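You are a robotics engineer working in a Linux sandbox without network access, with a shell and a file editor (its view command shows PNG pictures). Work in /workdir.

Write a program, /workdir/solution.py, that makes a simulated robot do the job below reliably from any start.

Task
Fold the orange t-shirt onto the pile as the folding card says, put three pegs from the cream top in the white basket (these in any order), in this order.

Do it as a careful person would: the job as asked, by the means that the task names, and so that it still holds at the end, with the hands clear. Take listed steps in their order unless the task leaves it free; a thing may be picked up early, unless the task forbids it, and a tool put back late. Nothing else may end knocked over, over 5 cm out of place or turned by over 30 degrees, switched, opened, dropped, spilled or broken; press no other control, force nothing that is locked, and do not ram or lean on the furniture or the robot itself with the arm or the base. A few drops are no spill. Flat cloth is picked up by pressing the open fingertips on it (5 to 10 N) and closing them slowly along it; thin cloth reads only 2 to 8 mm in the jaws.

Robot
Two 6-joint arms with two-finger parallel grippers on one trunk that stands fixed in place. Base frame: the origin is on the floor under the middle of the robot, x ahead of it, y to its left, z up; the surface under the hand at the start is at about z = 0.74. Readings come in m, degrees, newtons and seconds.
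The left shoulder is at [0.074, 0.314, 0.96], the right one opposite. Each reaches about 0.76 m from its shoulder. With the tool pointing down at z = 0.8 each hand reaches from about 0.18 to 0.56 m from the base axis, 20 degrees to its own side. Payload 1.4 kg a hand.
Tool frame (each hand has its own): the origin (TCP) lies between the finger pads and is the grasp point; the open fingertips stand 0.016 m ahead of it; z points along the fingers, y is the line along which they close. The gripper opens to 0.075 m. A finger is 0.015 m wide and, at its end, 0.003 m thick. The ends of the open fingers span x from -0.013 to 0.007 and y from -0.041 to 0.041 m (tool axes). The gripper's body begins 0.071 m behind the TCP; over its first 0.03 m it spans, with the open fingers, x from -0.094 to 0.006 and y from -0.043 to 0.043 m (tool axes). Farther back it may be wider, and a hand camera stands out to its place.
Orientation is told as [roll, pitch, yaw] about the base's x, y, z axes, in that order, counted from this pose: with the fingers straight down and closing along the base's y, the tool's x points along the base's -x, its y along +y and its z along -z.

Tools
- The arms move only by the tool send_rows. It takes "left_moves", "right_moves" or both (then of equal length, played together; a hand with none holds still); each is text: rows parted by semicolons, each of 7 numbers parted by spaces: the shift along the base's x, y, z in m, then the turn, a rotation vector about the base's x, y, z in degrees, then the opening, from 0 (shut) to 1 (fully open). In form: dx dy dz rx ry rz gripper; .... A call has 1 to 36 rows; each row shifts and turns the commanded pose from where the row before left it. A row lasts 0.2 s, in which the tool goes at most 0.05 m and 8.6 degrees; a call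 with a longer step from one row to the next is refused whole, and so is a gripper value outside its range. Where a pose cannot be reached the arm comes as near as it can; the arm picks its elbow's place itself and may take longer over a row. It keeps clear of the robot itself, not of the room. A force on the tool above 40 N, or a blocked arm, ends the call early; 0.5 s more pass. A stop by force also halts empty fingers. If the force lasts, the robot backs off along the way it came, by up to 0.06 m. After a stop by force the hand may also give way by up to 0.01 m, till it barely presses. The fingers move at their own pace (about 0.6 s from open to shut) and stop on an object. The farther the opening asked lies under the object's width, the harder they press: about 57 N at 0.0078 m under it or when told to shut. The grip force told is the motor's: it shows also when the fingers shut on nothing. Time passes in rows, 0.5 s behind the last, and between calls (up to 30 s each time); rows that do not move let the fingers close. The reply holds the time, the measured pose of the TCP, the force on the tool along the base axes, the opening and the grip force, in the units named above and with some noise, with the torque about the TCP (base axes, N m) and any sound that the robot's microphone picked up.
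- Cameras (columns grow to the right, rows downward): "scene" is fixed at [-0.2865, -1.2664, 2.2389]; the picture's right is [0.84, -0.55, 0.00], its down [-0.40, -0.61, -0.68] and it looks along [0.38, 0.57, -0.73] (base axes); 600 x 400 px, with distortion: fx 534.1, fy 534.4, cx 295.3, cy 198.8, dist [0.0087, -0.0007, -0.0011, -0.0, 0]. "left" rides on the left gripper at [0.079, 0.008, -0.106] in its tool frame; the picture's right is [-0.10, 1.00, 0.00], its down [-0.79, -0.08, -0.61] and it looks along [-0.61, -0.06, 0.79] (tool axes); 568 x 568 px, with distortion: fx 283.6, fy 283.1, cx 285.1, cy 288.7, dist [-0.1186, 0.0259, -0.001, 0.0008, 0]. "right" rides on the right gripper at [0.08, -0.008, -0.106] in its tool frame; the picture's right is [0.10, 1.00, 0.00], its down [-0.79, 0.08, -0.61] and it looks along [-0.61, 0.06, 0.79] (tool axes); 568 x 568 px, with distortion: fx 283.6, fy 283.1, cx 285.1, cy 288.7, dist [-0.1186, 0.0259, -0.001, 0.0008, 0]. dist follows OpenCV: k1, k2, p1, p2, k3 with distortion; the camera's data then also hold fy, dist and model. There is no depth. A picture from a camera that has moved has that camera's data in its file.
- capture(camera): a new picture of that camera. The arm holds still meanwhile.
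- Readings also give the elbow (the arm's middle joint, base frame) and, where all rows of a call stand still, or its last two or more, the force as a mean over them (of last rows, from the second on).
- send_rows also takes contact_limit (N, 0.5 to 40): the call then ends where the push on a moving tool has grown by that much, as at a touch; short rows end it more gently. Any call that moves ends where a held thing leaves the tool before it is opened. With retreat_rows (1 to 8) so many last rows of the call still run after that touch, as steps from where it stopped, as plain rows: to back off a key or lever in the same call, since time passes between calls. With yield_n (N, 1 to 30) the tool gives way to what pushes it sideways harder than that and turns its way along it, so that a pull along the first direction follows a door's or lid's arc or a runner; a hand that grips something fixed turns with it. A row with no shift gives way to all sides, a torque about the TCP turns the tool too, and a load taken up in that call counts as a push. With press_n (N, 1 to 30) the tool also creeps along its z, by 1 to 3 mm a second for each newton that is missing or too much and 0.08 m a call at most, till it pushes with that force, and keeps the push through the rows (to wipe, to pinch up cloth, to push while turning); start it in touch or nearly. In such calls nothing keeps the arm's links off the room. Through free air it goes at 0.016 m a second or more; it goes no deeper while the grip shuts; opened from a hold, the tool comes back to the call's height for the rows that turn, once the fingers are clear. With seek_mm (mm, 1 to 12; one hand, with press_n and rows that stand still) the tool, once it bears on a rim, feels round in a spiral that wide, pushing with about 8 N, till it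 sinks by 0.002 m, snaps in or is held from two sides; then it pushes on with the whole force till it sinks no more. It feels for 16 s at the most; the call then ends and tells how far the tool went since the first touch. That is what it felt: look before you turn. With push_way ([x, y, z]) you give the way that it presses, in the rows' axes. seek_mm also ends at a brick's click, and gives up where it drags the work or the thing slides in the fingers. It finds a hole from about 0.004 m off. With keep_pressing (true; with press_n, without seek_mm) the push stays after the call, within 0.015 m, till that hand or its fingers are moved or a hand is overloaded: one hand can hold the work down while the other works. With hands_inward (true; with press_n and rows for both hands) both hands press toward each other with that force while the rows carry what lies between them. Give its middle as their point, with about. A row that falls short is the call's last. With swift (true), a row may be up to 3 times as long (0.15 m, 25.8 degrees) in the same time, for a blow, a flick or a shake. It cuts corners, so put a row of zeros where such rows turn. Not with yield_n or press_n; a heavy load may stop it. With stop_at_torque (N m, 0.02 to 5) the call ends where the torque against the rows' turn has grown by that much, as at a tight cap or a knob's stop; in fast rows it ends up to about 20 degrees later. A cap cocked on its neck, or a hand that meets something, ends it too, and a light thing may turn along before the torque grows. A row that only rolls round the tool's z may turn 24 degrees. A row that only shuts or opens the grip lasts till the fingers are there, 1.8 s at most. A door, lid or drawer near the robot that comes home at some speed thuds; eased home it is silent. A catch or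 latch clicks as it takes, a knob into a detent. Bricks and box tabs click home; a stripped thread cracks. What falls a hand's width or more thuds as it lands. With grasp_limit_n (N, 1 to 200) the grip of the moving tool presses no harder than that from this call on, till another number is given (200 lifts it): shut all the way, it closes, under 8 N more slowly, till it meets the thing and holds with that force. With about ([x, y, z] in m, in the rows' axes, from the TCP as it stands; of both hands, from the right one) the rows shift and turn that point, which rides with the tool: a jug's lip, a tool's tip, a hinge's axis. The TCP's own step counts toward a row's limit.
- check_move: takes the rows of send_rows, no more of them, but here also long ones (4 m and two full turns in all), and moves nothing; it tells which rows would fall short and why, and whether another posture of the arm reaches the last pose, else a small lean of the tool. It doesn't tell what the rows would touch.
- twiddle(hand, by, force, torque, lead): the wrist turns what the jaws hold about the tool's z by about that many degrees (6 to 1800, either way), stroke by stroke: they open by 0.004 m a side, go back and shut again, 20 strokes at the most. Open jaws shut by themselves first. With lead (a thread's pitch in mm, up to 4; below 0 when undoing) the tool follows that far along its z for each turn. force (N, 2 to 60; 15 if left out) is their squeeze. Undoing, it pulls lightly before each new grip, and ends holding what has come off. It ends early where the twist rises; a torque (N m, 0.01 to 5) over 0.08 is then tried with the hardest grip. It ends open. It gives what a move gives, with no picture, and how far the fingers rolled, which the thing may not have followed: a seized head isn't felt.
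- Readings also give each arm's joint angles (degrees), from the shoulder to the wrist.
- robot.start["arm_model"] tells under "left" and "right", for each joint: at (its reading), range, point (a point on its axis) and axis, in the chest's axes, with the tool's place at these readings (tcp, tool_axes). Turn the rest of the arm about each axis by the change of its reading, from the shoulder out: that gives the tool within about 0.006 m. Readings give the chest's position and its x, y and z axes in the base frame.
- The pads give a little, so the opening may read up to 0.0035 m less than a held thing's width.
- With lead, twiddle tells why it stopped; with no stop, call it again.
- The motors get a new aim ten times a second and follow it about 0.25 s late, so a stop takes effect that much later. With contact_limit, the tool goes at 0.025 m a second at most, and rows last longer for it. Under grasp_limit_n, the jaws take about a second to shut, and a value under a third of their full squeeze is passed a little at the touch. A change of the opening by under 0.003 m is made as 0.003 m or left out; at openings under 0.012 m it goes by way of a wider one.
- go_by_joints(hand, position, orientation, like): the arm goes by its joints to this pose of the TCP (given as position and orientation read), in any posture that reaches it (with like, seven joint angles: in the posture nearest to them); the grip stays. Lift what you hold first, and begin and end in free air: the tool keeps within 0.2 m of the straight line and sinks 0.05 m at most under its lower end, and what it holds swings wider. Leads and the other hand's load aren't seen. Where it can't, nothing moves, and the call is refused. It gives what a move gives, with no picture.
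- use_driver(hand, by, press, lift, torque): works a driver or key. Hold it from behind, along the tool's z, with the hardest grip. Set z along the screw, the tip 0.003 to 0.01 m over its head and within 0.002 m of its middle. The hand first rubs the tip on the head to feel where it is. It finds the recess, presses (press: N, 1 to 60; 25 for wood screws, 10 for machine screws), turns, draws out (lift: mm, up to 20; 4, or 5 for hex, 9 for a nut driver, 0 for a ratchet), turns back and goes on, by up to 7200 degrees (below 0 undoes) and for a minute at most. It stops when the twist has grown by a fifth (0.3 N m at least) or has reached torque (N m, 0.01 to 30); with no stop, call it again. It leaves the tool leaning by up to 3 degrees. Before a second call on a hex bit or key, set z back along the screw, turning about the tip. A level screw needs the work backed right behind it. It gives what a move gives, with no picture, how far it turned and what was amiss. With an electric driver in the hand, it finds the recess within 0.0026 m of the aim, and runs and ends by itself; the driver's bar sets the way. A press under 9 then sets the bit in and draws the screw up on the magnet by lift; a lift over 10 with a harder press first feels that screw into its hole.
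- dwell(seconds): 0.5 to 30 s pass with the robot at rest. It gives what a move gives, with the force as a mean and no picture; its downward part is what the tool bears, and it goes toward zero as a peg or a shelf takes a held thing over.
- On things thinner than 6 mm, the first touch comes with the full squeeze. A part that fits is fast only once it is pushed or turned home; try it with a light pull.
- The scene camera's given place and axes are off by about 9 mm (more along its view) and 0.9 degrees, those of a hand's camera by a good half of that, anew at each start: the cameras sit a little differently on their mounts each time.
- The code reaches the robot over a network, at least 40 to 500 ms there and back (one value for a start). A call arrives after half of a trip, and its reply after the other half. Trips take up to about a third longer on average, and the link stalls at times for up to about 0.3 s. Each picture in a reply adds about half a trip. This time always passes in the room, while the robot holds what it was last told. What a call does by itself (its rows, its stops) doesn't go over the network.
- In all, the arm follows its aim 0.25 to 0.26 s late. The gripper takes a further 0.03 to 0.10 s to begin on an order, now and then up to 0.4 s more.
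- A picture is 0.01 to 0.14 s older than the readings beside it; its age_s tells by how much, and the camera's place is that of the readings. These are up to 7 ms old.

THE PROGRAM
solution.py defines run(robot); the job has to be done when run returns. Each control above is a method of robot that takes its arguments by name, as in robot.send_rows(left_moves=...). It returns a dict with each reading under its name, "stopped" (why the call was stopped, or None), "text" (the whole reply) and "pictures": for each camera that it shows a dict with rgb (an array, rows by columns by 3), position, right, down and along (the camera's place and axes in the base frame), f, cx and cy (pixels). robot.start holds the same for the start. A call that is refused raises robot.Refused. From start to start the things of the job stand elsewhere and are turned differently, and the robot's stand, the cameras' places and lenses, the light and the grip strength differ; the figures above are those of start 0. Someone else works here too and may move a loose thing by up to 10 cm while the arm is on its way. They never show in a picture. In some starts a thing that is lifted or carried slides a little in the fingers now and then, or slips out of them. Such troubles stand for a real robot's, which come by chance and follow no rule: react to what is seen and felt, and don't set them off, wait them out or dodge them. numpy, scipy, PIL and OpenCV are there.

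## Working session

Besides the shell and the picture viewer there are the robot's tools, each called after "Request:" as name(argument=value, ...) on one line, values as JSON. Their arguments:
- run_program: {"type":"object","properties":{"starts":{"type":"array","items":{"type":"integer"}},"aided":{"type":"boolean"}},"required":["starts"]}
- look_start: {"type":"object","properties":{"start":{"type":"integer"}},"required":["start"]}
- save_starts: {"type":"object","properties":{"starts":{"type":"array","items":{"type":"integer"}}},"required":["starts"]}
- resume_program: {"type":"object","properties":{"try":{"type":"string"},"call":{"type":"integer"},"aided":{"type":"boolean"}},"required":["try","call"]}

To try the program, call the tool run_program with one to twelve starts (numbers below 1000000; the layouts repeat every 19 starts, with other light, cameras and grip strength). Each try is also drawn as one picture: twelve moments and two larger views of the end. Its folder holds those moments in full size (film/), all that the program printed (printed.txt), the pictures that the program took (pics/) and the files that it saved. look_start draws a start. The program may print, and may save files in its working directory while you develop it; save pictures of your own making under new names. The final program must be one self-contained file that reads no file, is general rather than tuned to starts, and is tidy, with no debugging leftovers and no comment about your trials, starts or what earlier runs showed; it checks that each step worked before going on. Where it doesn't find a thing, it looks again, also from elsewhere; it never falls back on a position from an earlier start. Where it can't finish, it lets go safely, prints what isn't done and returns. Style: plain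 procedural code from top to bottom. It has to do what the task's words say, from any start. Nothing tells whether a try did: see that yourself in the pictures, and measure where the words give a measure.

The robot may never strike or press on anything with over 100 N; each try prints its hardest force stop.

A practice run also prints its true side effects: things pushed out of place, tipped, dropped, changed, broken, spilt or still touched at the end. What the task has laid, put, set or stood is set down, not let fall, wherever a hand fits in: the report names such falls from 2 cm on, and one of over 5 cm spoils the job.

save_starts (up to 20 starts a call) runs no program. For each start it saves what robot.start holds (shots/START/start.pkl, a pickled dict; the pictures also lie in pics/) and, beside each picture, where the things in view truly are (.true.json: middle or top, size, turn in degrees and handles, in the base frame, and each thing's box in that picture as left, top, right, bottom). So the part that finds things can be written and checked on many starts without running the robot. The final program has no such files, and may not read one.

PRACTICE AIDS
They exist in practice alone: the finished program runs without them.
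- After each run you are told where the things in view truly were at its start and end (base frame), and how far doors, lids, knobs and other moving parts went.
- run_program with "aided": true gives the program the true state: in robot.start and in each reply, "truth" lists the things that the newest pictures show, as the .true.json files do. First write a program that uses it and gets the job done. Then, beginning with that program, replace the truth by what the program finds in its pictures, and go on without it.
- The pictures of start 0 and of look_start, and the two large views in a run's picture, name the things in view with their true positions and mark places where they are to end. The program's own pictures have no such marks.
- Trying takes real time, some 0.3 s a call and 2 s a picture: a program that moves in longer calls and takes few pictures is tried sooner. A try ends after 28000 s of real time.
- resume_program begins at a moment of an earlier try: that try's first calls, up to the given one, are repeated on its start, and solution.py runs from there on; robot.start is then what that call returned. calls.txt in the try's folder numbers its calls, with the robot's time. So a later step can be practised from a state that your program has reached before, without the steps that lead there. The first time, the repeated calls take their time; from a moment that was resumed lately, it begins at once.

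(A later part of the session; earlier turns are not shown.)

```bash
cd /workdir && cat consts.py cloth.py see.py
```

```text
SHOULDERS = 0.4312
MIDDLE = np.array([0.22, 0.0])
HALF_WIDTH = 0.088
STRIP = np.array([[0.0, 0.09], [0.422, 0.09], [0.4312, 0.066], [0.4423, 0.0527], [0.4308, 0.032], [0.4266, 0.0],
                  [0.4308, -0.032], [0.4423, -0.0527], [0.4312, -0.066], [0.422, -0.09], [0.0, -0.09]])
PACKET = np.array([[0, 0.094], [0.22, 0.094], [0.22, -0.094], [0, -0.094]])
PACKET_MIDDLE = np.array([0.10, 0.0])
PILE = np.array([[-0.1145, 0.0945], [0.1145, 0.0945], [0.1145, -0.0945], [-0.1145, -0.0945]])
PILE_TOP = TABLE + 0.042
STRIP_HEIGHTS = (TABLE + 0.004, TABLE + 0.006)
PACKET_HEIGHTS = (TABLE + 0.007, TABLE + 0.016)
PILE_HEIGHTS = (TABLE + 0.010, TABLE + 0.032)
PINCH = 0.036
PINCH_FORCE = 7.0
SLIDE_FORCE = 4.5
SHOULDER_GRIP = np.array([0.014, 0.072])
TRAIL = 0.093
BASKET = np.array([[-0.0975, 0.1075], [0.0975, 0.1075], [0.0975, -0.1075], [-0.0975, -0.1075]])
BASKET_FLOOR = TABLE + 0.004
BASKET_RIM = TABLE + 0.05
PEG = np.array([0.036, 0.0085])
PEG_OPENING = 0.042
VAR = {}


# ---------------------------------------------------------------- handling cloth

def level_pinch(job, hand, xy, yaw, end):
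    """Tool axes that close along a level line across yaw, leaning about that line as little as the reach allows.

    The wrist has to keep this yaw as far as the place end. Returns the lean and the axes, or None.
    """
    out, out_at_end = bearing(xy - job[hand]["base"]), bearing(end - job[hand]["base"])
    ways = [way for way in sorted((yaw, yaw + np.pi), key=lambda angle: abs(wrap(angle - out)))
            if abs(wrap(way - out_at_end)) < 1.85]
    for lean in np.arange(0, 0.73, 0.04):
        for way in ways:
            axes = tool_axes(way, lean * np.sign(np.cos(way - out)))
            if reaches(job, hand, at(xy, CLOTH), axes, 0.07) and reaches(job, hand, at(xy, CLOTH + 0.04), axes):
                return lean, axes
    return None


def lift_off(job, hands, height=0.04, grip=None):
    move(job, (0.03, {hand: within_reach(job, hand, job[hand]["goal"][0] + height * UP, job[hand]["goal"][1]) + (grip,)
                      for hand in hands}))


def rolled(axes, inward, roll):
    """The tool's axes with the outer finger lowered, so that it reaches the table beside the cloth."""
    return turn(roll * np.cross(at(inward, 0), UP)) @ axes


def touch_down(job, places, force, floor=CLOTH, clearance=0.04):
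    """Presses the fingertips down; places gives each hand (middle between the fingers, axes, opening in m)."""
    tips = {hand: at(xy, floor + max(0.011 * axes[2, 0], -0.007 * axes[2, 0])) for hand, (xy, axes, _) in places.items()}
    move(job, (FAST, {hand: within_reach(job, hand, tips[hand] + clearance * UP, axes) + (opening / FULL_OPEN,)
                      for hand, (_, axes, opening) in places.items()}),
         (0.018, {hand: (tips[hand] + 0.012 * UP, axes, None) for hand, (_, axes, _) in places.items()}))
    say("above", *miss(job, places))
    trim(job, places)
    play(job, {hand: [(tips[hand] + z * UP, axes, opening / FULL_OPEN, share * force)
                      for z, share in ((0.005, 0), (0, 0.15), (0, 0.55), (0, 1))]
               for hand, (_, axes, opening) in places.items()})
    say("down", *miss(job, places))


def shut(job, hands, force):
    job["reply"] = job["robot"].send_rows(**{hand + "_moves": "0 0 0 0 0 0 0" for hand in hands}, grasp_limit_n=force)
    for hand in hands:
        job[hand]["grip"] = 0.0


def pinch(job, hands, grasp, least=0.0012, floor=CLOTH, clearance=0.04):
    """Pinches up cloth till each hand's jaws read at least so wide; grasp(hand, attempt) gives a place to press."""
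    places, empty = {}, list(hands)
    for attempt in range(4):
        places.update({hand: grasp(hand, attempt) for hand in empty})
        touch_down(job, {hand: places[hand] for hand in empty}, PINCH_FORCE, floor, clearance)
        shut(job, empty, 50)
        slack = [hand for hand in empty if job["reply"][hand + "_gripper_force"] < 25]
        if slack:
            shut(job, slack, 55)
        say("pinched", [job["reply"][hand + "_width"] for hand in empty], [job["reply"][hand + "_gripper_force"] for hand in empty], *miss(job, empty))
        empty = [hand for hand in empty if job["reply"][hand + "_width"] < max(0.0012, least * (1 - 0.15 * attempt))]
        if not empty:
            return places
        play(job, {hand: [job[hand]["goal"] + (share * places[hand][2] / FULL_OPEN, 2.0) for share in (0.4, 0.8, 1.2)]
                   for hand in empty})
        lift_off(job, empty, clearance)
    raise Trouble("the fingers do not get hold of the cloth")


def let_go(job, hands, onward, opening=0.3):
    """Opens the fingers a little and strokes the cloth that they held out flat."""
    if min(job["reply"][hand + "_width"] for hand in hands) < 0.0007:
        raise Trouble("the cloth has slipped out of the fingers")
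    here = {hand: job[hand]["goal"] for hand in hands}
    steps = ((0.001, 0.001), (0.003, 0.001), (0.005, 0.0), (0.015, 0.0), (0.028, 0.001), (0.04, 0.005), (0.048, 0.018),
             (0.048, 0.045))
    carry(job, {hand: [within_reach(job, hand, here[hand][0] + at(d * onward, z), here[hand][1], 0.4) + (opening,)
                       for d, z in steps] for hand in hands})


def frame_at(middle, angle, own_middle=MIDDLE):
    return np.r_[middle - own_middle[0] * heading(angle), angle]


def frames_between(first, last, own_middle=MIDDLE, lead=lambda share: share):
    """Frames that take the cloth's middle from one to the other while it turns evenly."""
    swing = wrap(last[2] - first[2])
    a, b = to_world(first, own_middle), to_world(last, own_middle)
    count = int(np.linalg.norm(b - a) / 0.02 + abs(swing) / 0.12) + 2
    return [frame_at(a + lead(share) * (b - a), first[2] + share * swing, own_middle) for share in np.linspace(0, 1, count)]


def slide(job, holds, frames, floor=CLOTH + 0.001, opening=0.008, clearance=0.04):
    """Presses on the cloth and slides it through the frames; holds gives each hand its spot, first yaw and lean."""
    def place(hand, frame, spot):
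        _, yaw, lean = holds[hand]
        axes = turn([-SIDE[hand] * lean, 0, 0]) @ tool_axes(yaw + frame[2] - frames[0][2])
        return within_reach(job, hand, at(to_world(frame, spot), floor), axes, 0.8)

    first = {hand: place(hand, frames[0], holds[hand][0]) for hand in holds}
    touch_down(job, {hand: (tip[:2], axes, opening) for hand, (tip, axes) in first.items()}, SLIDE_FORCE, floor, clearance)
    paths = {hand: [place(hand, frame, to_frame(frames[0], first[hand][0])) + (opening / FULL_OPEN, SLIDE_FORCE)
                    for frame in frames[1:]] for hand in holds}
    carry(job, paths)
    say("slid", *miss(job, holds))
    if max(np.linalg.norm(shortfall(job, hand)[:2]) for hand in holds) > 0.006:
        trim(job, holds, np.array([1, 1, 0]))
        play(job, {hand: path[-1:] for hand, path in paths.items()})
        say("slid", *miss(job, holds))
    for hand in holds:
        job[hand]["goal"] = true_pose(job, hand)
    lift_off(job, holds, clearance)


# ---------------------------------------------------------------- measuring cloth

def track(views, frame, outline, sides=None, heights=(CLOTH, CLOTH)):
    """Fits the frame so that the views show these sides of the outline; also returns how many edge points agree."""
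    seen = []
    for view in views:
        points, normals = edges_on_table(view, *heights)
        rays = points - view["place"]
        seen.append((points, normals, rays, (rays ** 2).sum(1) / -rays[:, 2] / view["f"]))
    prior = np.r_[0.04, 0.04, 0.15, [0.004] * 3 * len(views)] ** -2.0
    x = np.zeros(len(prior))
    for near in (0.04, 0.03, 0.02, 0.02, 0.012, 0.008, 0.005, 0.003, 0.002):
        normal, pull, agreeing = np.diag(prior), -x * prior, 0
        for k, (points, normals, rays, pixel) in enumerate(seen):
            error, facing, gap = match_outline(frame + x[:3], outline, points, normals, sides)
            lever = points[:, :2] - frame[:2] - x[:2]
            slope = np.zeros((len(points), len(x)))
            slope[:, :3] = -np.c_[facing, lever[:, 0] * facing[:, 1] - lever[:, 1] * facing[:, 0]]
            slope[:, 3 + 3 * k:6 + 3 * k] = np.cross(rays, np.c_[facing, -(facing * rays[:, :2]).sum(1) / rays[:, 2]])
            error = error + slope[:, 3:] @ x[3:]
            weight = 1 / (1 + (gap / (near + 2 * pixel)) ** 2) ** 2 / (4 * pixel + 1.5 * near) ** 2
            normal += slope.T @ (slope * weight[:, None])
            pull -= slope.T @ (error * weight)
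            agreeing += int((gap < near + 2 * pixel).sum())
        x += np.linalg.solve(normal, pull)
    return frame + x[:3], agreeing


def overview(job, xy):
    """Pictures of this place from both hands."""
    views = visit(job, {hand: ([max(xy[0] - 0.03, 0.26), xy[1] + SIDE[hand] * 0.13, 0.96], 0.0, 0.04) for hand in HANDS})
    keep(*views)
    return views


def look_at(job, hand, xy, yaw=None, height=0.34):
    """A picture that shows this place clear of the fingers, from about so high over the table."""
    yaw = bearing(xy - job[hand]["base"]) if yaw is None else yaw
    for lean in np.arange(0, 1.2, 0.04):
        high = height * min(1.0, 1.25 - 0.8 * lean)
        axes = tool_axes(yaw, lean)
        tip = at(xy - high * np.tan(min(lean + 0.22, 1.0)) * heading(yaw), TABLE + high) + axes @ [-0.08, 0, 0.106 + TIP]
        if reaches(job, hand, tip, axes, 0.08):
            break
    tip, axes = within_reach(job, hand, at(tip, max(tip[2], TABLE + 0.1)), axes)
    travel(job, {hand: (tip, axes, 1.0)})
    view = look(job, hand)
    keep(view)
    return view


def clip_outline(outline, side, limit):
    """The outline with what lies beyond v = side * limit folded away."""
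    points = []
    for a, b in zip(outline, np.roll(outline, -1, 0)):
        da, db = side * a[1] - limit, side * b[1] - limit
        if da <= 0:
            points.append(a)
        if da * db < 0:
            points.append(a + (b - a) * da / (da - db))
    return np.array(points)


def sides_within(outline, side, limit):
    return np.minimum(side * outline[:, 1], side * np.roll(outline, -1, 0)[:, 1]) < limit - 1e-6


def fold_line(views, frame, side, length=0.42, heights=STRIP_HEIGHTS):
    """How far from the frame's middle line the folded edge on this side lies, as a function of u."""
    found = []
    for view in views:
        points, normals = edges_on_table(view, *heights)
        uv = to_frame(frame, points) * [1, side]
        found.append(uv[(side * normals @ heading(frame[2] + np.pi / 2) > 0.85) & (uv[:, 0] > 0.02)
                        & (uv[:, 0] < length - 0.02) & (np.abs(uv[:, 1] - HALF_WIDTH) < 0.045)])
    u, v = np.vstack(found).T
    if len(u) < 15:
        raise Trouble("a folded edge is not to be seen")
    line = np.array([0.0, np.median(v)])
    for near in (0.03, 0.015, 0.008, 0.005):
        line = np.polyfit(u, v, 1, w=1 / (1 + ((v - np.polyval(line, u)) / near) ** 2))
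    return np.poly1d(line)


def filled(outline):
    """Points all over a shape, no more than about 3 cm apart."""
    rim = np.vstack([np.linspace(a, b, int(np.linalg.norm(b - a) / 0.03) + 2)[:-1]
                     for a, b in zip(outline, np.roll(outline, -1, 0))])
    middle = rim.mean(0)
    return np.vstack([middle + share * (rim - middle) for share in (1.0, 0.8, 0.55, 0.3)])


def clearance(things, points):
    """The least distance from these points to the things, each a frame with its half length and half width."""
    gaps = [np.abs(to_frame(frame, points)) - half for frame, half in things]
    return min([np.min(np.linalg.norm(np.maximum(gap, 0), axis=1) + np.minimum(gap.max(1), 0)) for gap in gaps] + [1.0])


def crowding(job, things, points):
    """0 where these points lie on the table and well off the things, and growing quickly where they do not."""
    return 30 * (max(0.0, 0.02 - clearance(things, points)) + max(0.0, job["edge"] + 0.005 - points[:, 0].min()))


def strain(job, poses):
    """How far the hands have to lean and fall short for these poses."""
    worst = 0.0
    for hand, (tip, axes) in poses.items():
        place, leaned = within_reach(job, hand, tip, axes, 0.7)
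        if inverse(job[hand], place, leaned)[1] < 0.07:
            return np.inf
        worst = max(worst, np.linalg.norm(turn_vector(leaned @ axes.T)) + 40 * np.linalg.norm(place - tip))
    return worst


# ---------------------------------------------------------------- finding the basket and the pegs

def tint(view):
    """How much bluer each pixel is than the cream table top."""
    if "tint" not in view:
        r, g, b = np.moveaxis(np.log(smooth(view) + 4), -1, 0)
        blue = b - (r + g) / 2
        view["tint"] = blue - np.percentile(blue[bare_mask(view) > 0], 30)
    return view["tint"]


def white_votes(view):
    bare = cv2.erode(bare_mask(view), np.ones((7, 7), np.uint8))
    return np.clip((cv2.GaussianBlur(tint(view), (0, 0), 1.5) - 0.055) / 0.03, -1, 1) * bare - orange_mask(view)


def blue_things(view, z=TABLE):
    """Each blue thing that the picture shows on this level: its frame, its half length and half width."""
    blue = (tint(view) > 0.55) & (smooth(view)[..., 2] > 1.15 * smooth(view)[..., 1])
    _, labels, stats, _ = cv2.connectedComponentsWithStats(
        cv2.morphologyEx(blue.astype(np.uint8), cv2.MORPH_CLOSE, np.ones((5, 5), np.uint8)))
    things = []
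    for label, (left, top, width, height, area) in enumerate(stats[1:], 1):
        if area < 40 or min(left, top) < 2 or left + width > labels.shape[1] - 2 or top + height > labels.shape[0] - 2:
            continue
        points = on_level(view, sight_lines(view, np.argwhere(labels == label)[:, ::-1]), z + 0.007)[:, :2]
        frame = np.r_[points.mean(0), bearing(np.linalg.eigh(np.cov(points.T))[1][:, 1])]
        low, high = np.percentile(to_frame(frame, points), [0.5, 99.5], axis=0)
        if np.linalg.norm(at(frame, z) - view["place"]) < 0.7:
            things.append((np.r_[to_world(frame, (low + high) / 2), frame[2]], (high - low) / 2))
    return things


def find_pegs(views):
    """The pegs' frames, best seen first, and the other blue things."""
    things = [thing for view in views for thing in blue_things(view)]
    others = [(frame, half) for frame, half in things if 0.03 < half[1] and half[0] < 0.12]
    pegs = []
    for frame, half in sorted(things, key=lambda thing: abs(thing[1][0] - PEG[0]) + abs(thing[1][1] - PEG[1])):
        known = others + [(peg, PEG) for peg in pegs]
        if 0.018 < half[0] < 0.052 and half[1] < 0.022 and clearance(known, frame[None, :2]) > 0.01:
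            pegs.append(frame)
    return pegs, others


def look_around(job, round_):
    """Pictures of the table to the left and to the right of the shirt's first place; other ones in each round."""
    y = to_world(job["first"], MIDDLE)[1]
    sides = {"left": min(y + 0.5, 0.42), "right": y - 0.42}
    views = []
    for x, z, inward, yaw in (((0.29, 1.0, 0.04, 0.0), (0.44, 0.97, -0.04, 0.0)),
                              ((0.3, 1.0, 0.2, 0.0), (0.36, 0.98, -0.02, -0.45)))[round_ % 2]:
        travel(job, {hand: within_reach(job, hand, np.array([x, sides[hand] - SIDE[hand] * inward, z]),
                                        tool_axes(SIDE[hand] * yaw)) + (1.0,) for hand in HANDS})
        views += [look(job, hand) for hand in HANDS]
    keep(*views)
    return views


def find_basket(job, views):
    """The basket's frame and how well it is seen. The cards behind the pile are white too and are left out."""
    cards = to_world(np.r_[to_world(job["first"], MIDDLE), 0], [[-2, -0.1], [2, -0.1], [2, -2], [-2, -2]])
    return find_shape(views, white_votes, BASKET, range(0, 180, 5), BASKET_RIM, cards)


def find_things(job, shirt):
    """Finds the pile, the basket and the pegs."""
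    views = []
    for round_ in range(2):
        views += look_around(job, round_)
        pile, pile_seen = find_shape(views, orange_votes, PILE, range(-45, 46, 5), TABLE + 0.025, to_world(shirt, OUTLINE))
        job["pile"] = track(views, pile, PILE, heights=PILE_HEIGHTS)[0]
        job["basket"], basket_seen = find_basket(job, views)
        job["pegs"], job["others"] = find_pegs(views)
        say("THINGS", pile_seen, basket_seen, job["pile"], job["basket"], job["pegs"], len(job["others"]))
        if pile_seen > 0.55 and basket_seen > 0.65 and len(job["pegs"]) >= 3:
            break
    if pile_seen < 0.4:
        raise Trouble("the pile is not to be seen")


def things_on_table(job):
    return [(job["pile"], PILE[1]), (job["basket"], BASKET[1])] + [(peg, PEG) for peg in job["pegs"]] + job["others"]
```

```bash
cd /workdir && cat fold.py half.py xfer.py
```

```text
# ---------------------------------------------------------------- finding the shirt and the pile

def survey(job):
    """Finds the flat shirt and calibrates arms and cameras on it."""
    views = visit(job, {"left": ([0.30, 0.12, 1.02], -0.4, 0.25), "right": ([0.30, -0.27, 1.02], 0.3, 0.25)})
    shirt, seen = find_shape(views, orange_votes, OUTLINE, range(0, 360, 5), CLOTH)
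    shirt, agreeing = calibrate(job, views, shirt)
    x, y = to_world(shirt, [0.23, 0.0])
    for dx, dy, z, yaw, lean in ((-0.10, 0.36, 0.98, 1.2, 0.2), (0.0, 0.2, 0.87, 1.0, 0.2), (-0.13, 0.15, 0.86, 0.0, 0.0),
                                 (-0.12, 0.16, 0.93, -0.5, 0.0)):
        views += visit(job, {hand: ([x + dx, y + SIDE[hand] * dy, z], -SIDE[hand] * yaw, lean) for hand in HANDS})
        if len(views) == 4:
            views.append(look(job, "scene"))
    shirt, agreeing = calibrate(job, views, shirt)
    spots = {hand: within_reach(job, hand, at([x - 0.08, y + SIDE[hand] * 0.12], CLOTH), tool_axes(0.0)) for hand in HANDS}
    touch_down(job, {hand: (tip[:2], axes, 0.0) for hand, (tip, axes) in spots.items()}, 8.0)
    for _ in range(3):
        light = [hand for hand in HANDS if job["reply"][hand + "_force"][2] < 6.5]
        if light:
            play(job, {hand: [(job[hand]["goal"][0] - 0.008 * UP, job[hand]["goal"][1], 0.0, 8.0)] for hand in light})
    shirt, agreeing = calibrate(job, views, shirt, [(hand, read_joints(job["reply"], hand)) for hand in HANDS])
    say("calibrated", seen, agreeing, [true_pose(job, hand)[0] for hand in HANDS])
    lift_off(job, HANDS, 0.12)
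    return shirt, views


# ---------------------------------------------------------------- folding the sides in

HEM_GRASP = {"spot": np.array([0.013, 0.1525]), "carried": np.array([0.013, 0.1205]), "inward": np.array([0.0, -1.0]),
             "slants": (0.0, 0.2, -0.2, 0.4, -0.4)}
SLEEVE_GRASP = {"spot": np.array([0.3335, 0.2385]), "carried": np.array([0.334, 0.2]),
                "inward": np.array([-0.7, -0.7]), "slants": (0.28, 0.0, 0.5, -0.26, 0.7, -0.52)}


def flap_parts(shirt):
    """Which hand takes the hem's corner and which the sleeve's tip."""
    return dict(zip(HANDS, (SLEEVE_GRASP, HEM_GRASP) if np.sin(shirt[2]) > 0 else (HEM_GRASP, SLEEVE_GRASP)))


def flap_grasp(job, shirt, side, hand, attempt):
    """The pinch nearest to the hem's corner or the sleeve's tip that the hand reaches; farther in at each attempt."""
    part, best = flap_parts(shirt)[hand], (np.inf, None)
    end = to_world(shirt, [part["carried"][0], side * (2 * HALF_WIDTH - part["carried"][1] - 0.04)])
    for inset in np.arange(0.012 * attempt, 0.06, 0.004):
        xy = to_world(shirt, (part["spot"] + inset * part["inward"]) * [1, side])
        for slant in part["slants"]:
            cost = 40 * inset + 0.7 * abs(slant - part["slants"][0])
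            found = level_pinch(job, hand, xy, shirt[2] - side * slant, end) if cost < best[0] else None
            if found and cost + found[0] < best[0]:
                inward = found[1][:2, 1] * np.sign(found[1][:2, 1] @ (to_world(shirt, MIDDLE) - xy))
                best = (cost + found[0], (xy, rolled(found[1], inward, VAR["flap roll"]), PINCH))
                note = (hand, inset, slant, "lean", round(np.degrees(found[0])), "yaw", round(np.degrees(bearing(found[1][:, 1])) - 90))  # dev
    if best[1] is None:
        raise Trouble("a side of the shirt is out of reach")
    say("grasp", *note)
    return best[1]


def fold_flap(job, shirt, side):
    """Folds this side of the shirt, with its sleeve, over onto the back."""
    flip, parts = np.array([1, side]), flap_parts(shirt)
    places = pinch(job, HANDS, lambda hand, attempt: flap_grasp(job, shirt, side, hand, attempt))
    paths = {hand: [] for hand in HANDS}
    for hand, part in parts.items():
        start = to_frame(shirt, true_pose(job, hand)[0]) * flip
        held = to_frame(shirt, places[hand][0]) * flip + part["carried"] - part["spot"]
        axis, upright = HALF_WIDTH + 0.010, tool_axes(bearing(places[hand][1][:, 1]) - np.pi / 2)
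        for t in np.linspace(0.2, np.pi, 14):
            share = t / np.pi
            r = (start[1] - axis) * (1 - share) + (held[1] - HALF_WIDTH) * share
            uv = np.array([start[0] * (1 - share) + held[0] * share, axis + r * np.cos(t)])
            z = 0.007 + (0.7 * (1 - 0.28 * share) * r + 0.008) * np.sin(t) + VAR["sleeve z"] * (part is SLEEVE_GRASP) * share ** 3
            axes = between((0, places[hand][1], 0), (0, upright, 0), share)[1]
            paths[hand].append(within_reach(job, hand, at(to_world(shirt, uv * flip), CLOTH + z), axes, 0.8) + (0.0,))
    carry(job, {hand: path[:5] for hand, path in paths.items()})  # dev
    snap(job, "flap", *HANDS)
    paths = {hand: path[5:] for hand, path in paths.items()}  # dev
    carry(job, paths)
    say("end", *miss(job, HANDS))
    onward = -side * heading(shirt[2] + np.pi / 2)
    let_go(job, HANDS, onward)
    return shirt - np.r_[0.008 * onward, 0]


def place_for_far_flap(job, shirt, side, shape):
    """A free place for the shirt, as near to the robot as can be, where both hands reach its far side."""
    home, square, best = to_world(shirt, MIDDLE), np.sign(np.sin(shirt[2])) * np.pi / 2, (np.inf, None)
    points = filled(shape)
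    for swing in (0.0, 0.12, 0.24, 0.36):
        for y in home[1] + np.arange(-0.04, 0.201, 0.02):
            frame = frame_at([0.0, y], shirt[2] + wrap(square * (1 + swing / (np.pi / 2)) - shirt[2]))
            frame[0] += max(job["edge"] + 0.005, 0.218) - to_world(frame, shape)[:, 0].min()
            far = max(np.linalg.norm(to_world(frame, part["spot"] * [1, -side]) - job[hand]["base"])
                      for hand, part in flap_parts(frame).items())
            cost = (8 * max(far - 0.55, 0.0) + 0.6 * abs(y - home[1]) + 0.5 * swing
                    + max(crowding(job, things_on_table(job), to_world(between, points)) for between in ((frame + shirt) / 2, frame)))
            best = min(best, (cost, frame), key=lambda pair: pair[0])
    say("far flap place", best[0], to_world(best[1], MIDDLE) - home, np.degrees(best[1][2]))
    return best[1]


def measure_strip(views, shirt):
    """The frame of the shirt with both sides folded in: from the middle of its hem along its middle line."""
    shirt = track(views, shirt, STRIP, heights=STRIP_HEIGHTS)[0]
    left, right = fold_line(views, shirt, 1), fold_line(views, shirt, -1)
    say("WIDTH", (left + right)([0, 0.42]))
    middle = (left - right) / 2
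    return np.r_[to_world(shirt, [0, middle(0)]), shirt[2] + np.arctan(middle(1) - middle(0))]


def fold_sides(job, shirt):
    """Folds the near side in, draws the shirt nearer and folds the far side in."""
    side = np.sign(to_frame(shirt, np.zeros(2))[1])
    shirt = fold_flap(job, shirt, side)
    rest = clip_outline(OUTLINE, side, 0.04)
    flat_sides = sides_within(rest, side, 0.04)
    stage("near")
    views = overview(job, to_world(shirt, MIDDLE))
    shirt = track(views, shirt, rest, flat_sides)[0]
    near = fold_line(views, shirt, side)
    say("NEAR", near([0, 0.42]))
    mark(job, "near", shirt=shirt)
    goal = place_for_far_flap(job, shirt, side, clip_outline(OUTLINE, side, HALF_WIDTH))
    spots = {hand: 0.34 if part is SLEEVE_GRASP else 0.05 for hand, part in flap_parts(shirt).items()}
    slide(job, {hand: ([u, side * (near(u) - 0.03)], -SIDE[hand], 0.0) for hand, u in spots.items()}, frames_between(shirt, goal))
    stage("slid")
    shirt = track(overview(job, to_world(goal, MIDDLE)), goal, rest, flat_sides)[0]
    say("SLID", (shirt - goal) * 1000)
    mark(job, "slid", shirt=shirt)
    shirt = fold_flap(job, shirt, -side)
    stage("far")
    strip = measure_strip(overview(job, to_world(shirt, MIDDLE)), shirt)
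    mark(job, "far", shirt=strip)
    return strip


# ---------------------------------------------------------------- folding along the length

def from_other_end(strip):
    """The strip's frame counted from the shoulders instead of the hem, or back again."""
    return np.r_[to_world(strip, [SHOULDERS, 0]), wrap(strip[2] + np.pi)]


def side_by_side(frame, u, z, lean=0.45):
    """Both hands over the strip's edges, leaning away from each other."""
    return {hand: (at(to_world(frame, [u, SIDE[hand] * SHOULDER_GRIP[1]]), z), tool_axes(frame[2] - SIDE[hand] * np.pi / 2, lean))
            for hand in HANDS}


def folding_place(job, first):
    """A free place for the strip, shoulders toward the robot, where both hands reach well."""
    home, best = to_world(first, MIDDLE), (np.inf, None)
    points = filled(STRIP)
    for angle in np.arange(-0.15, 0.46, 0.15) * -np.sign(home[1]):
        for y in home[1] + np.arange(-0.04, 0.161, 0.04) * -np.sign(home[1]):
            frame = frame_at([0.0, y], angle)
            frame[0] += max(job["edge"] + 0.015 - to_world(frame, STRIP)[:, 0].min(),
                            0.25 - min(tip[0] for tip, _ in side_by_side(frame, SHOULDER_GRIP[0], CLOTH).values()))
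            cost = (0.3 * abs(angle) + 0.6 * abs(y - home[1])
                    + max(crowding(job, things_on_table(job), to_world(between, points)) for between in turning(first, frame)[3::3] + [frame]))
            if cost < best[0]:
                cost += max(strain(job, side_by_side(frame, SHOULDER_GRIP[0], CLOTH)), strain(job, side_by_side(frame, 0.33, CLOTH + 0.03)))
                best = min(best, (cost, frame), key=lambda pair: pair[0])
    say("folding place", best[0], best[1], to_world(best[1], MIDDLE) - home)
    return best[1]


def turning(first, last):
    return frames_between(first, last, lead=lambda share: np.sin(share * np.pi / 2))


def steady_yaw(job, hand, spot, first, last):
    """The yaw to begin with so that the wrist has most room to turn with the cloth."""
    return np.mean([bearing(to_world(frame, spot) - job[hand]["base"]) for frame in (first, last)]) - wrap(last[2] - first[2]) / 2


def turn_strip(job, strip):
    """Slides the strip round till its shoulders are toward the robot; returns its frame, counted from them."""
    first = from_other_end(strip)
    goal = folding_place(job, first)
    near, far = ("right", "left") if np.sin(first[2]) > 0 else ("left", "right")
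    holds = {hand: ([u, SIDE[near] * v], steady_yaw(job, hand, [u, SIDE[near] * v], first, goal), lean)
             for hand, u, v, lean in ((near, 0.11, 0.058, 0.4), (far, 0.34, VAR["far v"], 0.0))}
    slide(job, holds, turning(first, goal), CLOTH + 0.002)
    stage("turned")
    strip = from_other_end(measure_strip(overview(job, to_world(goal, [0.12, 0])), from_other_end(goal)))
    say("TURNED", (strip - goal) * 1000)
    return strip


def shoulder_grasp(job, strip, hand, attempt, least_lean):
    """A pinch of all layers at this hand's shoulder of the strip, as upright as the reach allows."""
    poses = [side_by_side(strip, SHOULDER_GRIP[0] + (0, -0.004, 0.005, 0.012)[attempt], CLOTH, lean)[hand]
             for lean in np.arange(least_lean, 0.78, 0.04)]
    poses = [(tip, rolled(axes, heading(strip[2]), VAR["shoulder roll"] + (0, 0.04, 0, -0.03)[attempt])) for tip, axes in poses]
    tip, axes = within_reach(job, hand, *max(poses, key=lambda pose: min(inverse(job[hand], *pose)[1], 0.07)))
    return tip[:2], axes, 0.042


def half_fold(job, strip):
    """Lifts the shoulders, which draws the hem nearer, and lays them over the hem; returns the packet's frame."""
    if VAR["together"]:
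        pinch(job, HANDS, lambda hand, attempt: shoulder_grasp(job, strip, hand, attempt, 0.38), VAR["shoulder least"])
    else:
        pinch(job, ["left"], lambda hand, attempt: shoulder_grasp(job, strip, hand, attempt, 0.0), VAR["shoulder least"])
        move(job, (FAST, {"left": (at(true_pose(job, "left")[0], CLOTH + 0.008), side_by_side(strip, 0, 0, 0.68)["left"][1], 0.0)}))
        pinch(job, ["right"], lambda hand, attempt: shoulder_grasp(job, strip, hand, attempt, 0.0), VAR["shoulder least"])
    held = {hand: true_pose(job, hand) for hand in HANDS}
    first = np.mean([to_frame(strip, tip)[0] for tip, _ in held.values()])
    landing = SHOULDERS - VAR["pull"] - VAR["short"]
    way = [(first, z) for z in np.linspace(0.014, VAR["h"], 9)]
    for share in np.linspace(0, 1, 15)[1:]:
        way.append((first + share * (landing - first), 0.017 + (VAR["h"] - 0.017) * (1 - share ** VAR["power"])))
    paths = {hand: [] for hand in HANDS}
    for i, (u, z) in enumerate(way, 1):
        for hand, (tip, axes) in side_by_side(strip, u, CLOTH + z, 0.42).items():
            tip = tip + at(SIDE[hand] * VAR["spread"] * min(i / 8, 1) * heading(strip[2] + np.pi / 2), 0)
            axes = between(held[hand] + (0,), (tip, axes, 0), min(i / 4, 1))[1]
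            paths[hand].append(within_reach(job, hand, tip, axes, 0.7) + (0.0,))
    carry(job, {hand: path[:9] for hand, path in paths.items()})  # dev
    snap(job, "up", *HANDS)
    paths = {hand: path[9:] for hand, path in paths.items()}  # dev
    carry(job, paths)
    say("half end", *miss(job, HANDS))
    let_go(job, HANDS, heading(strip[2]))
    return np.r_[to_world(strip, [landing - 0.18, 0]), strip[2]]


# ---------------------------------------------------------------- onto the pile

def measure_packet(job, packet):
    """The folded shirt's frame, from the middle of its fold toward its collar, and how far out its right edge lies."""
    views = overview(job, to_world(packet, PACKET_MIDDLE))
    fitted, agreeing = track(views, packet, PACKET, np.array([True, False, True, True]), PACKET_HEIGHTS)
    left, right = (fold_line(views, fitted, side, 0.2, PACKET_HEIGHTS) for side in (1, -1))
    say("PACKET", fitted, (fitted - packet) * 1000, agreeing, left([0, 0.2]), right([0, 0.2]))
    return fitted, right(PACKET_MIDDLE[0])


def trailing(packet, goal):
    """Frames through which the packet trails, right side first, from the one frame to the other."""
    axle = np.array([PACKET_MIDDLE[0], TRAIL])
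    a, b = to_world(packet, axle), to_world(goal, axle)
    span = np.linalg.norm(b - a)
    points = np.array([a, a + span / 3 * heading(packet[2] - np.pi / 2), b - span / 3 * heading(goal[2] - np.pi / 2), b])
    frames = []
    for share in np.linspace(0, 1, int(span / 0.02) + 2):
        p = points
        while len(p) > 2:
            p = (1 - share) * p[:-1] + share * p[1:]
        angle = bearing(p[1] - p[0]) + np.pi / 2
        frames.append(np.r_[(1 - share) * p[0] + share * p[1] - to_world(np.array([0, 0, angle]), axle), angle])
    return frames


def lining_up_place(job, packet, goal):
    """A place that both hands reach, from which a gentle curve leads onto the pile."""
    home, best = to_world(packet, PACKET_MIDDLE), (np.inf, None)
    points = filled(PACKET)
    for distance in np.arange(0.34, 0.66, 0.03):
        for bend in np.arange(-0.6, 0.61, 0.1):
            middle = to_world(goal, PACKET_MIDDLE) + distance * heading(goal[2] + np.pi / 2 + bend / 2)
            frame = frame_at(middle, goal[2] + bend, PACKET_MIDDLE)
            cost = 0.25 * abs(bend) / distance + 1.5 * np.linalg.norm(middle - home) + 0.5 * abs(wrap(frame[2] - packet[2]))
            if cost < best[0]:
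                cost += max(crowding(job, things_on_table(job)[1:], to_world(between, points)) for between in trailing(frame, goal)[:-8:3])
                cost += strain(job, side_by_side(frame, PACKET_MIDDLE[0], CLOTH))
                best = min(best, (cost, frame), key=lambda pair: pair[0])
    say("lining up", best[0], best[1], (best[1] - packet) * 1000, "bend", wrap(best[1][2] - goal[2]), "distance", np.linalg.norm(best[1][:2] - goal[:2]))
    return best[1]


def line_up(job, packet, goal):
    place = lining_up_place(job, packet, goal)
    slide(job, {hand: ([PACKET_MIDDLE[0], SIDE[hand] * 0.066], packet[2] - SIDE[hand] * np.pi / 2, 0.45) for hand in HANDS},
          frames_between(packet, place, PACKET_MIDDLE), CLOTH + 0.004, 0.06, 0.06)
    return place


def side_grasp(job, packet, right_edge, goal, attempt):
    """A pinch of all layers at the middle of the packet's right edge."""
    opening = 0.04 + 0.004 * attempt
    spot = [VAR["tow u"], -right_edge - 0.005 + (0, 0.003, -0.003, 0.003)[attempt] + opening / 2]
    found = level_pinch(job, "right", to_world(packet, spot), packet[2], to_world(goal, spot))
    if found is None:
        raise Trouble("the folded shirt is out of reach")
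    return to_world(packet, spot), rolled(found[1], heading(packet[2] + np.pi / 2), (0.12, 0.08, 0.15, 0.05)[attempt]), opening


def measure_pile(job):
    """Looks at the pile again; returns the line of its right edge."""
    views = [look_at(job, "right", job["pile"][:2], job["pile"][2])]
    fitted, agreeing = track(views, job["pile"], PILE, heights=PILE_HEIGHTS)
    say("PILE", fitted, (fitted - job["pile"]) * 1000, agreeing, (fitted - true_pile(job)) * 1000)
    job["pile"] = fitted
    return fold_line(views, on_pile(fitted), -1, 0.226, PILE_HEIGHTS)


def on_pile(pile):
    """The frame of a packet that lies square on the pile."""
    return np.r_[to_world(pile, [-0.112, 0]), pile[2]]


def follow_pile(job, right_edge):
    """Allows for how far the cloth has drawn the pile along."""
    view = look(job, "right")
    keep(view, tag="tow")
    try:
        shift = fold_line([view], on_pile(job["pile"]), -1, 0.226, PILE_HEIGHTS) - right_edge
    except Trouble:
        say("no pile edge")
        return
    say("PILE DRAWN", shift([0, 0.112, 0.224]) * 1000, (true_pile(job) - job["pile"]) * 1000)
    job["pile"] = np.r_[to_world(job["pile"], [0, -np.clip(shift(0.14), -0.005, 0.035)]), job["pile"][2]]


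def tow(job, packet, right_edge, pile_edge):
    """Takes the packet by the middle of its right side, draws it up onto the pile and lays that side down."""
    hand, goal, lift = "right", on_pile(job["pile"]), VAR["lift"]
    xy, axes, _ = pinch(job, [hand], lambda _, attempt: side_grasp(job, packet, right_edge, goal, attempt), 0.0045, CLOTH + 0.002, 0.06)[hand]
    spot, yaw = to_frame(packet, xy), bearing(axes[:, 1]) - np.pi / 2 - packet[2]

    def pose(frame, short, z, grip=0.0):
        return within_reach(job, hand, at(to_world(frame, spot + [0, short]), z), tool_axes(yaw + frame[2]), 0.9) + (grip,)

    frames = trailing(packet, np.r_[to_world(goal, [0, 0.55 * lift]), goal[2]])
    path = [pose(frame, 0, min(TABLE + 0.02 * i, PILE_TOP + lift)) for i, frame in enumerate(frames[1:], 1)]
    carry(job, {hand: path[:8]})  # dev
    snap(job, "tow", "right")
    path = path[8:]  # dev
    carry(job, {hand: path + path[-1:]})
    say("towed", *miss(job, [hand]))
    trim(job, [hand], np.array([0.7, 0.7, 0.3]))
    follow_pile(job, pile_edge)
    goal = on_pile(job["pile"])
    start = to_frame(goal, job[hand]["goal"][0])[1] - spot[1]
    carry(job, {hand: [pose(goal, start * (1 - share), PILE_TOP + lift - share * (lift - 0.012)) for share in np.linspace(0, 1, 7)[1:]]})
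    say("laid", *miss(job, [hand]))
    snap(job, "tow", "right")
    if job["reply"][hand + "_width"] < 0.001:
        raise Trouble("the folded shirt has slipped out of the fingers")
    carry(job, {hand: [pose(goal, -d, PILE_TOP + z, grip) for d, z, grip in (
        (0, 0.012, 0.2), (0.002, 0.014, 0.4), (0.004, 0.016, 0.55), (0.008, 0.018, 0.55), (0.014, 0.03, 0.55), (0.016, 0.07, 0.55))]})


def pat(job, hand, frame, spots, floor):
    """Presses the cloth down with the open fingertips at these spots of the frame."""
    legs = []
    for spot in spots:
        tip, axes = within_reach(job, hand, at(to_world(frame, spot), floor), tool_axes(frame[2]))
        over = within_reach(job, hand, tip + 0.055 * UP, axes) + (0.7,)
        legs += [(FAST, {hand: over}), (0.02, {hand: (tip, axes, 0.7)}), (FAST, {}), (FAST, {hand: over})]
    move(job, *legs)
```

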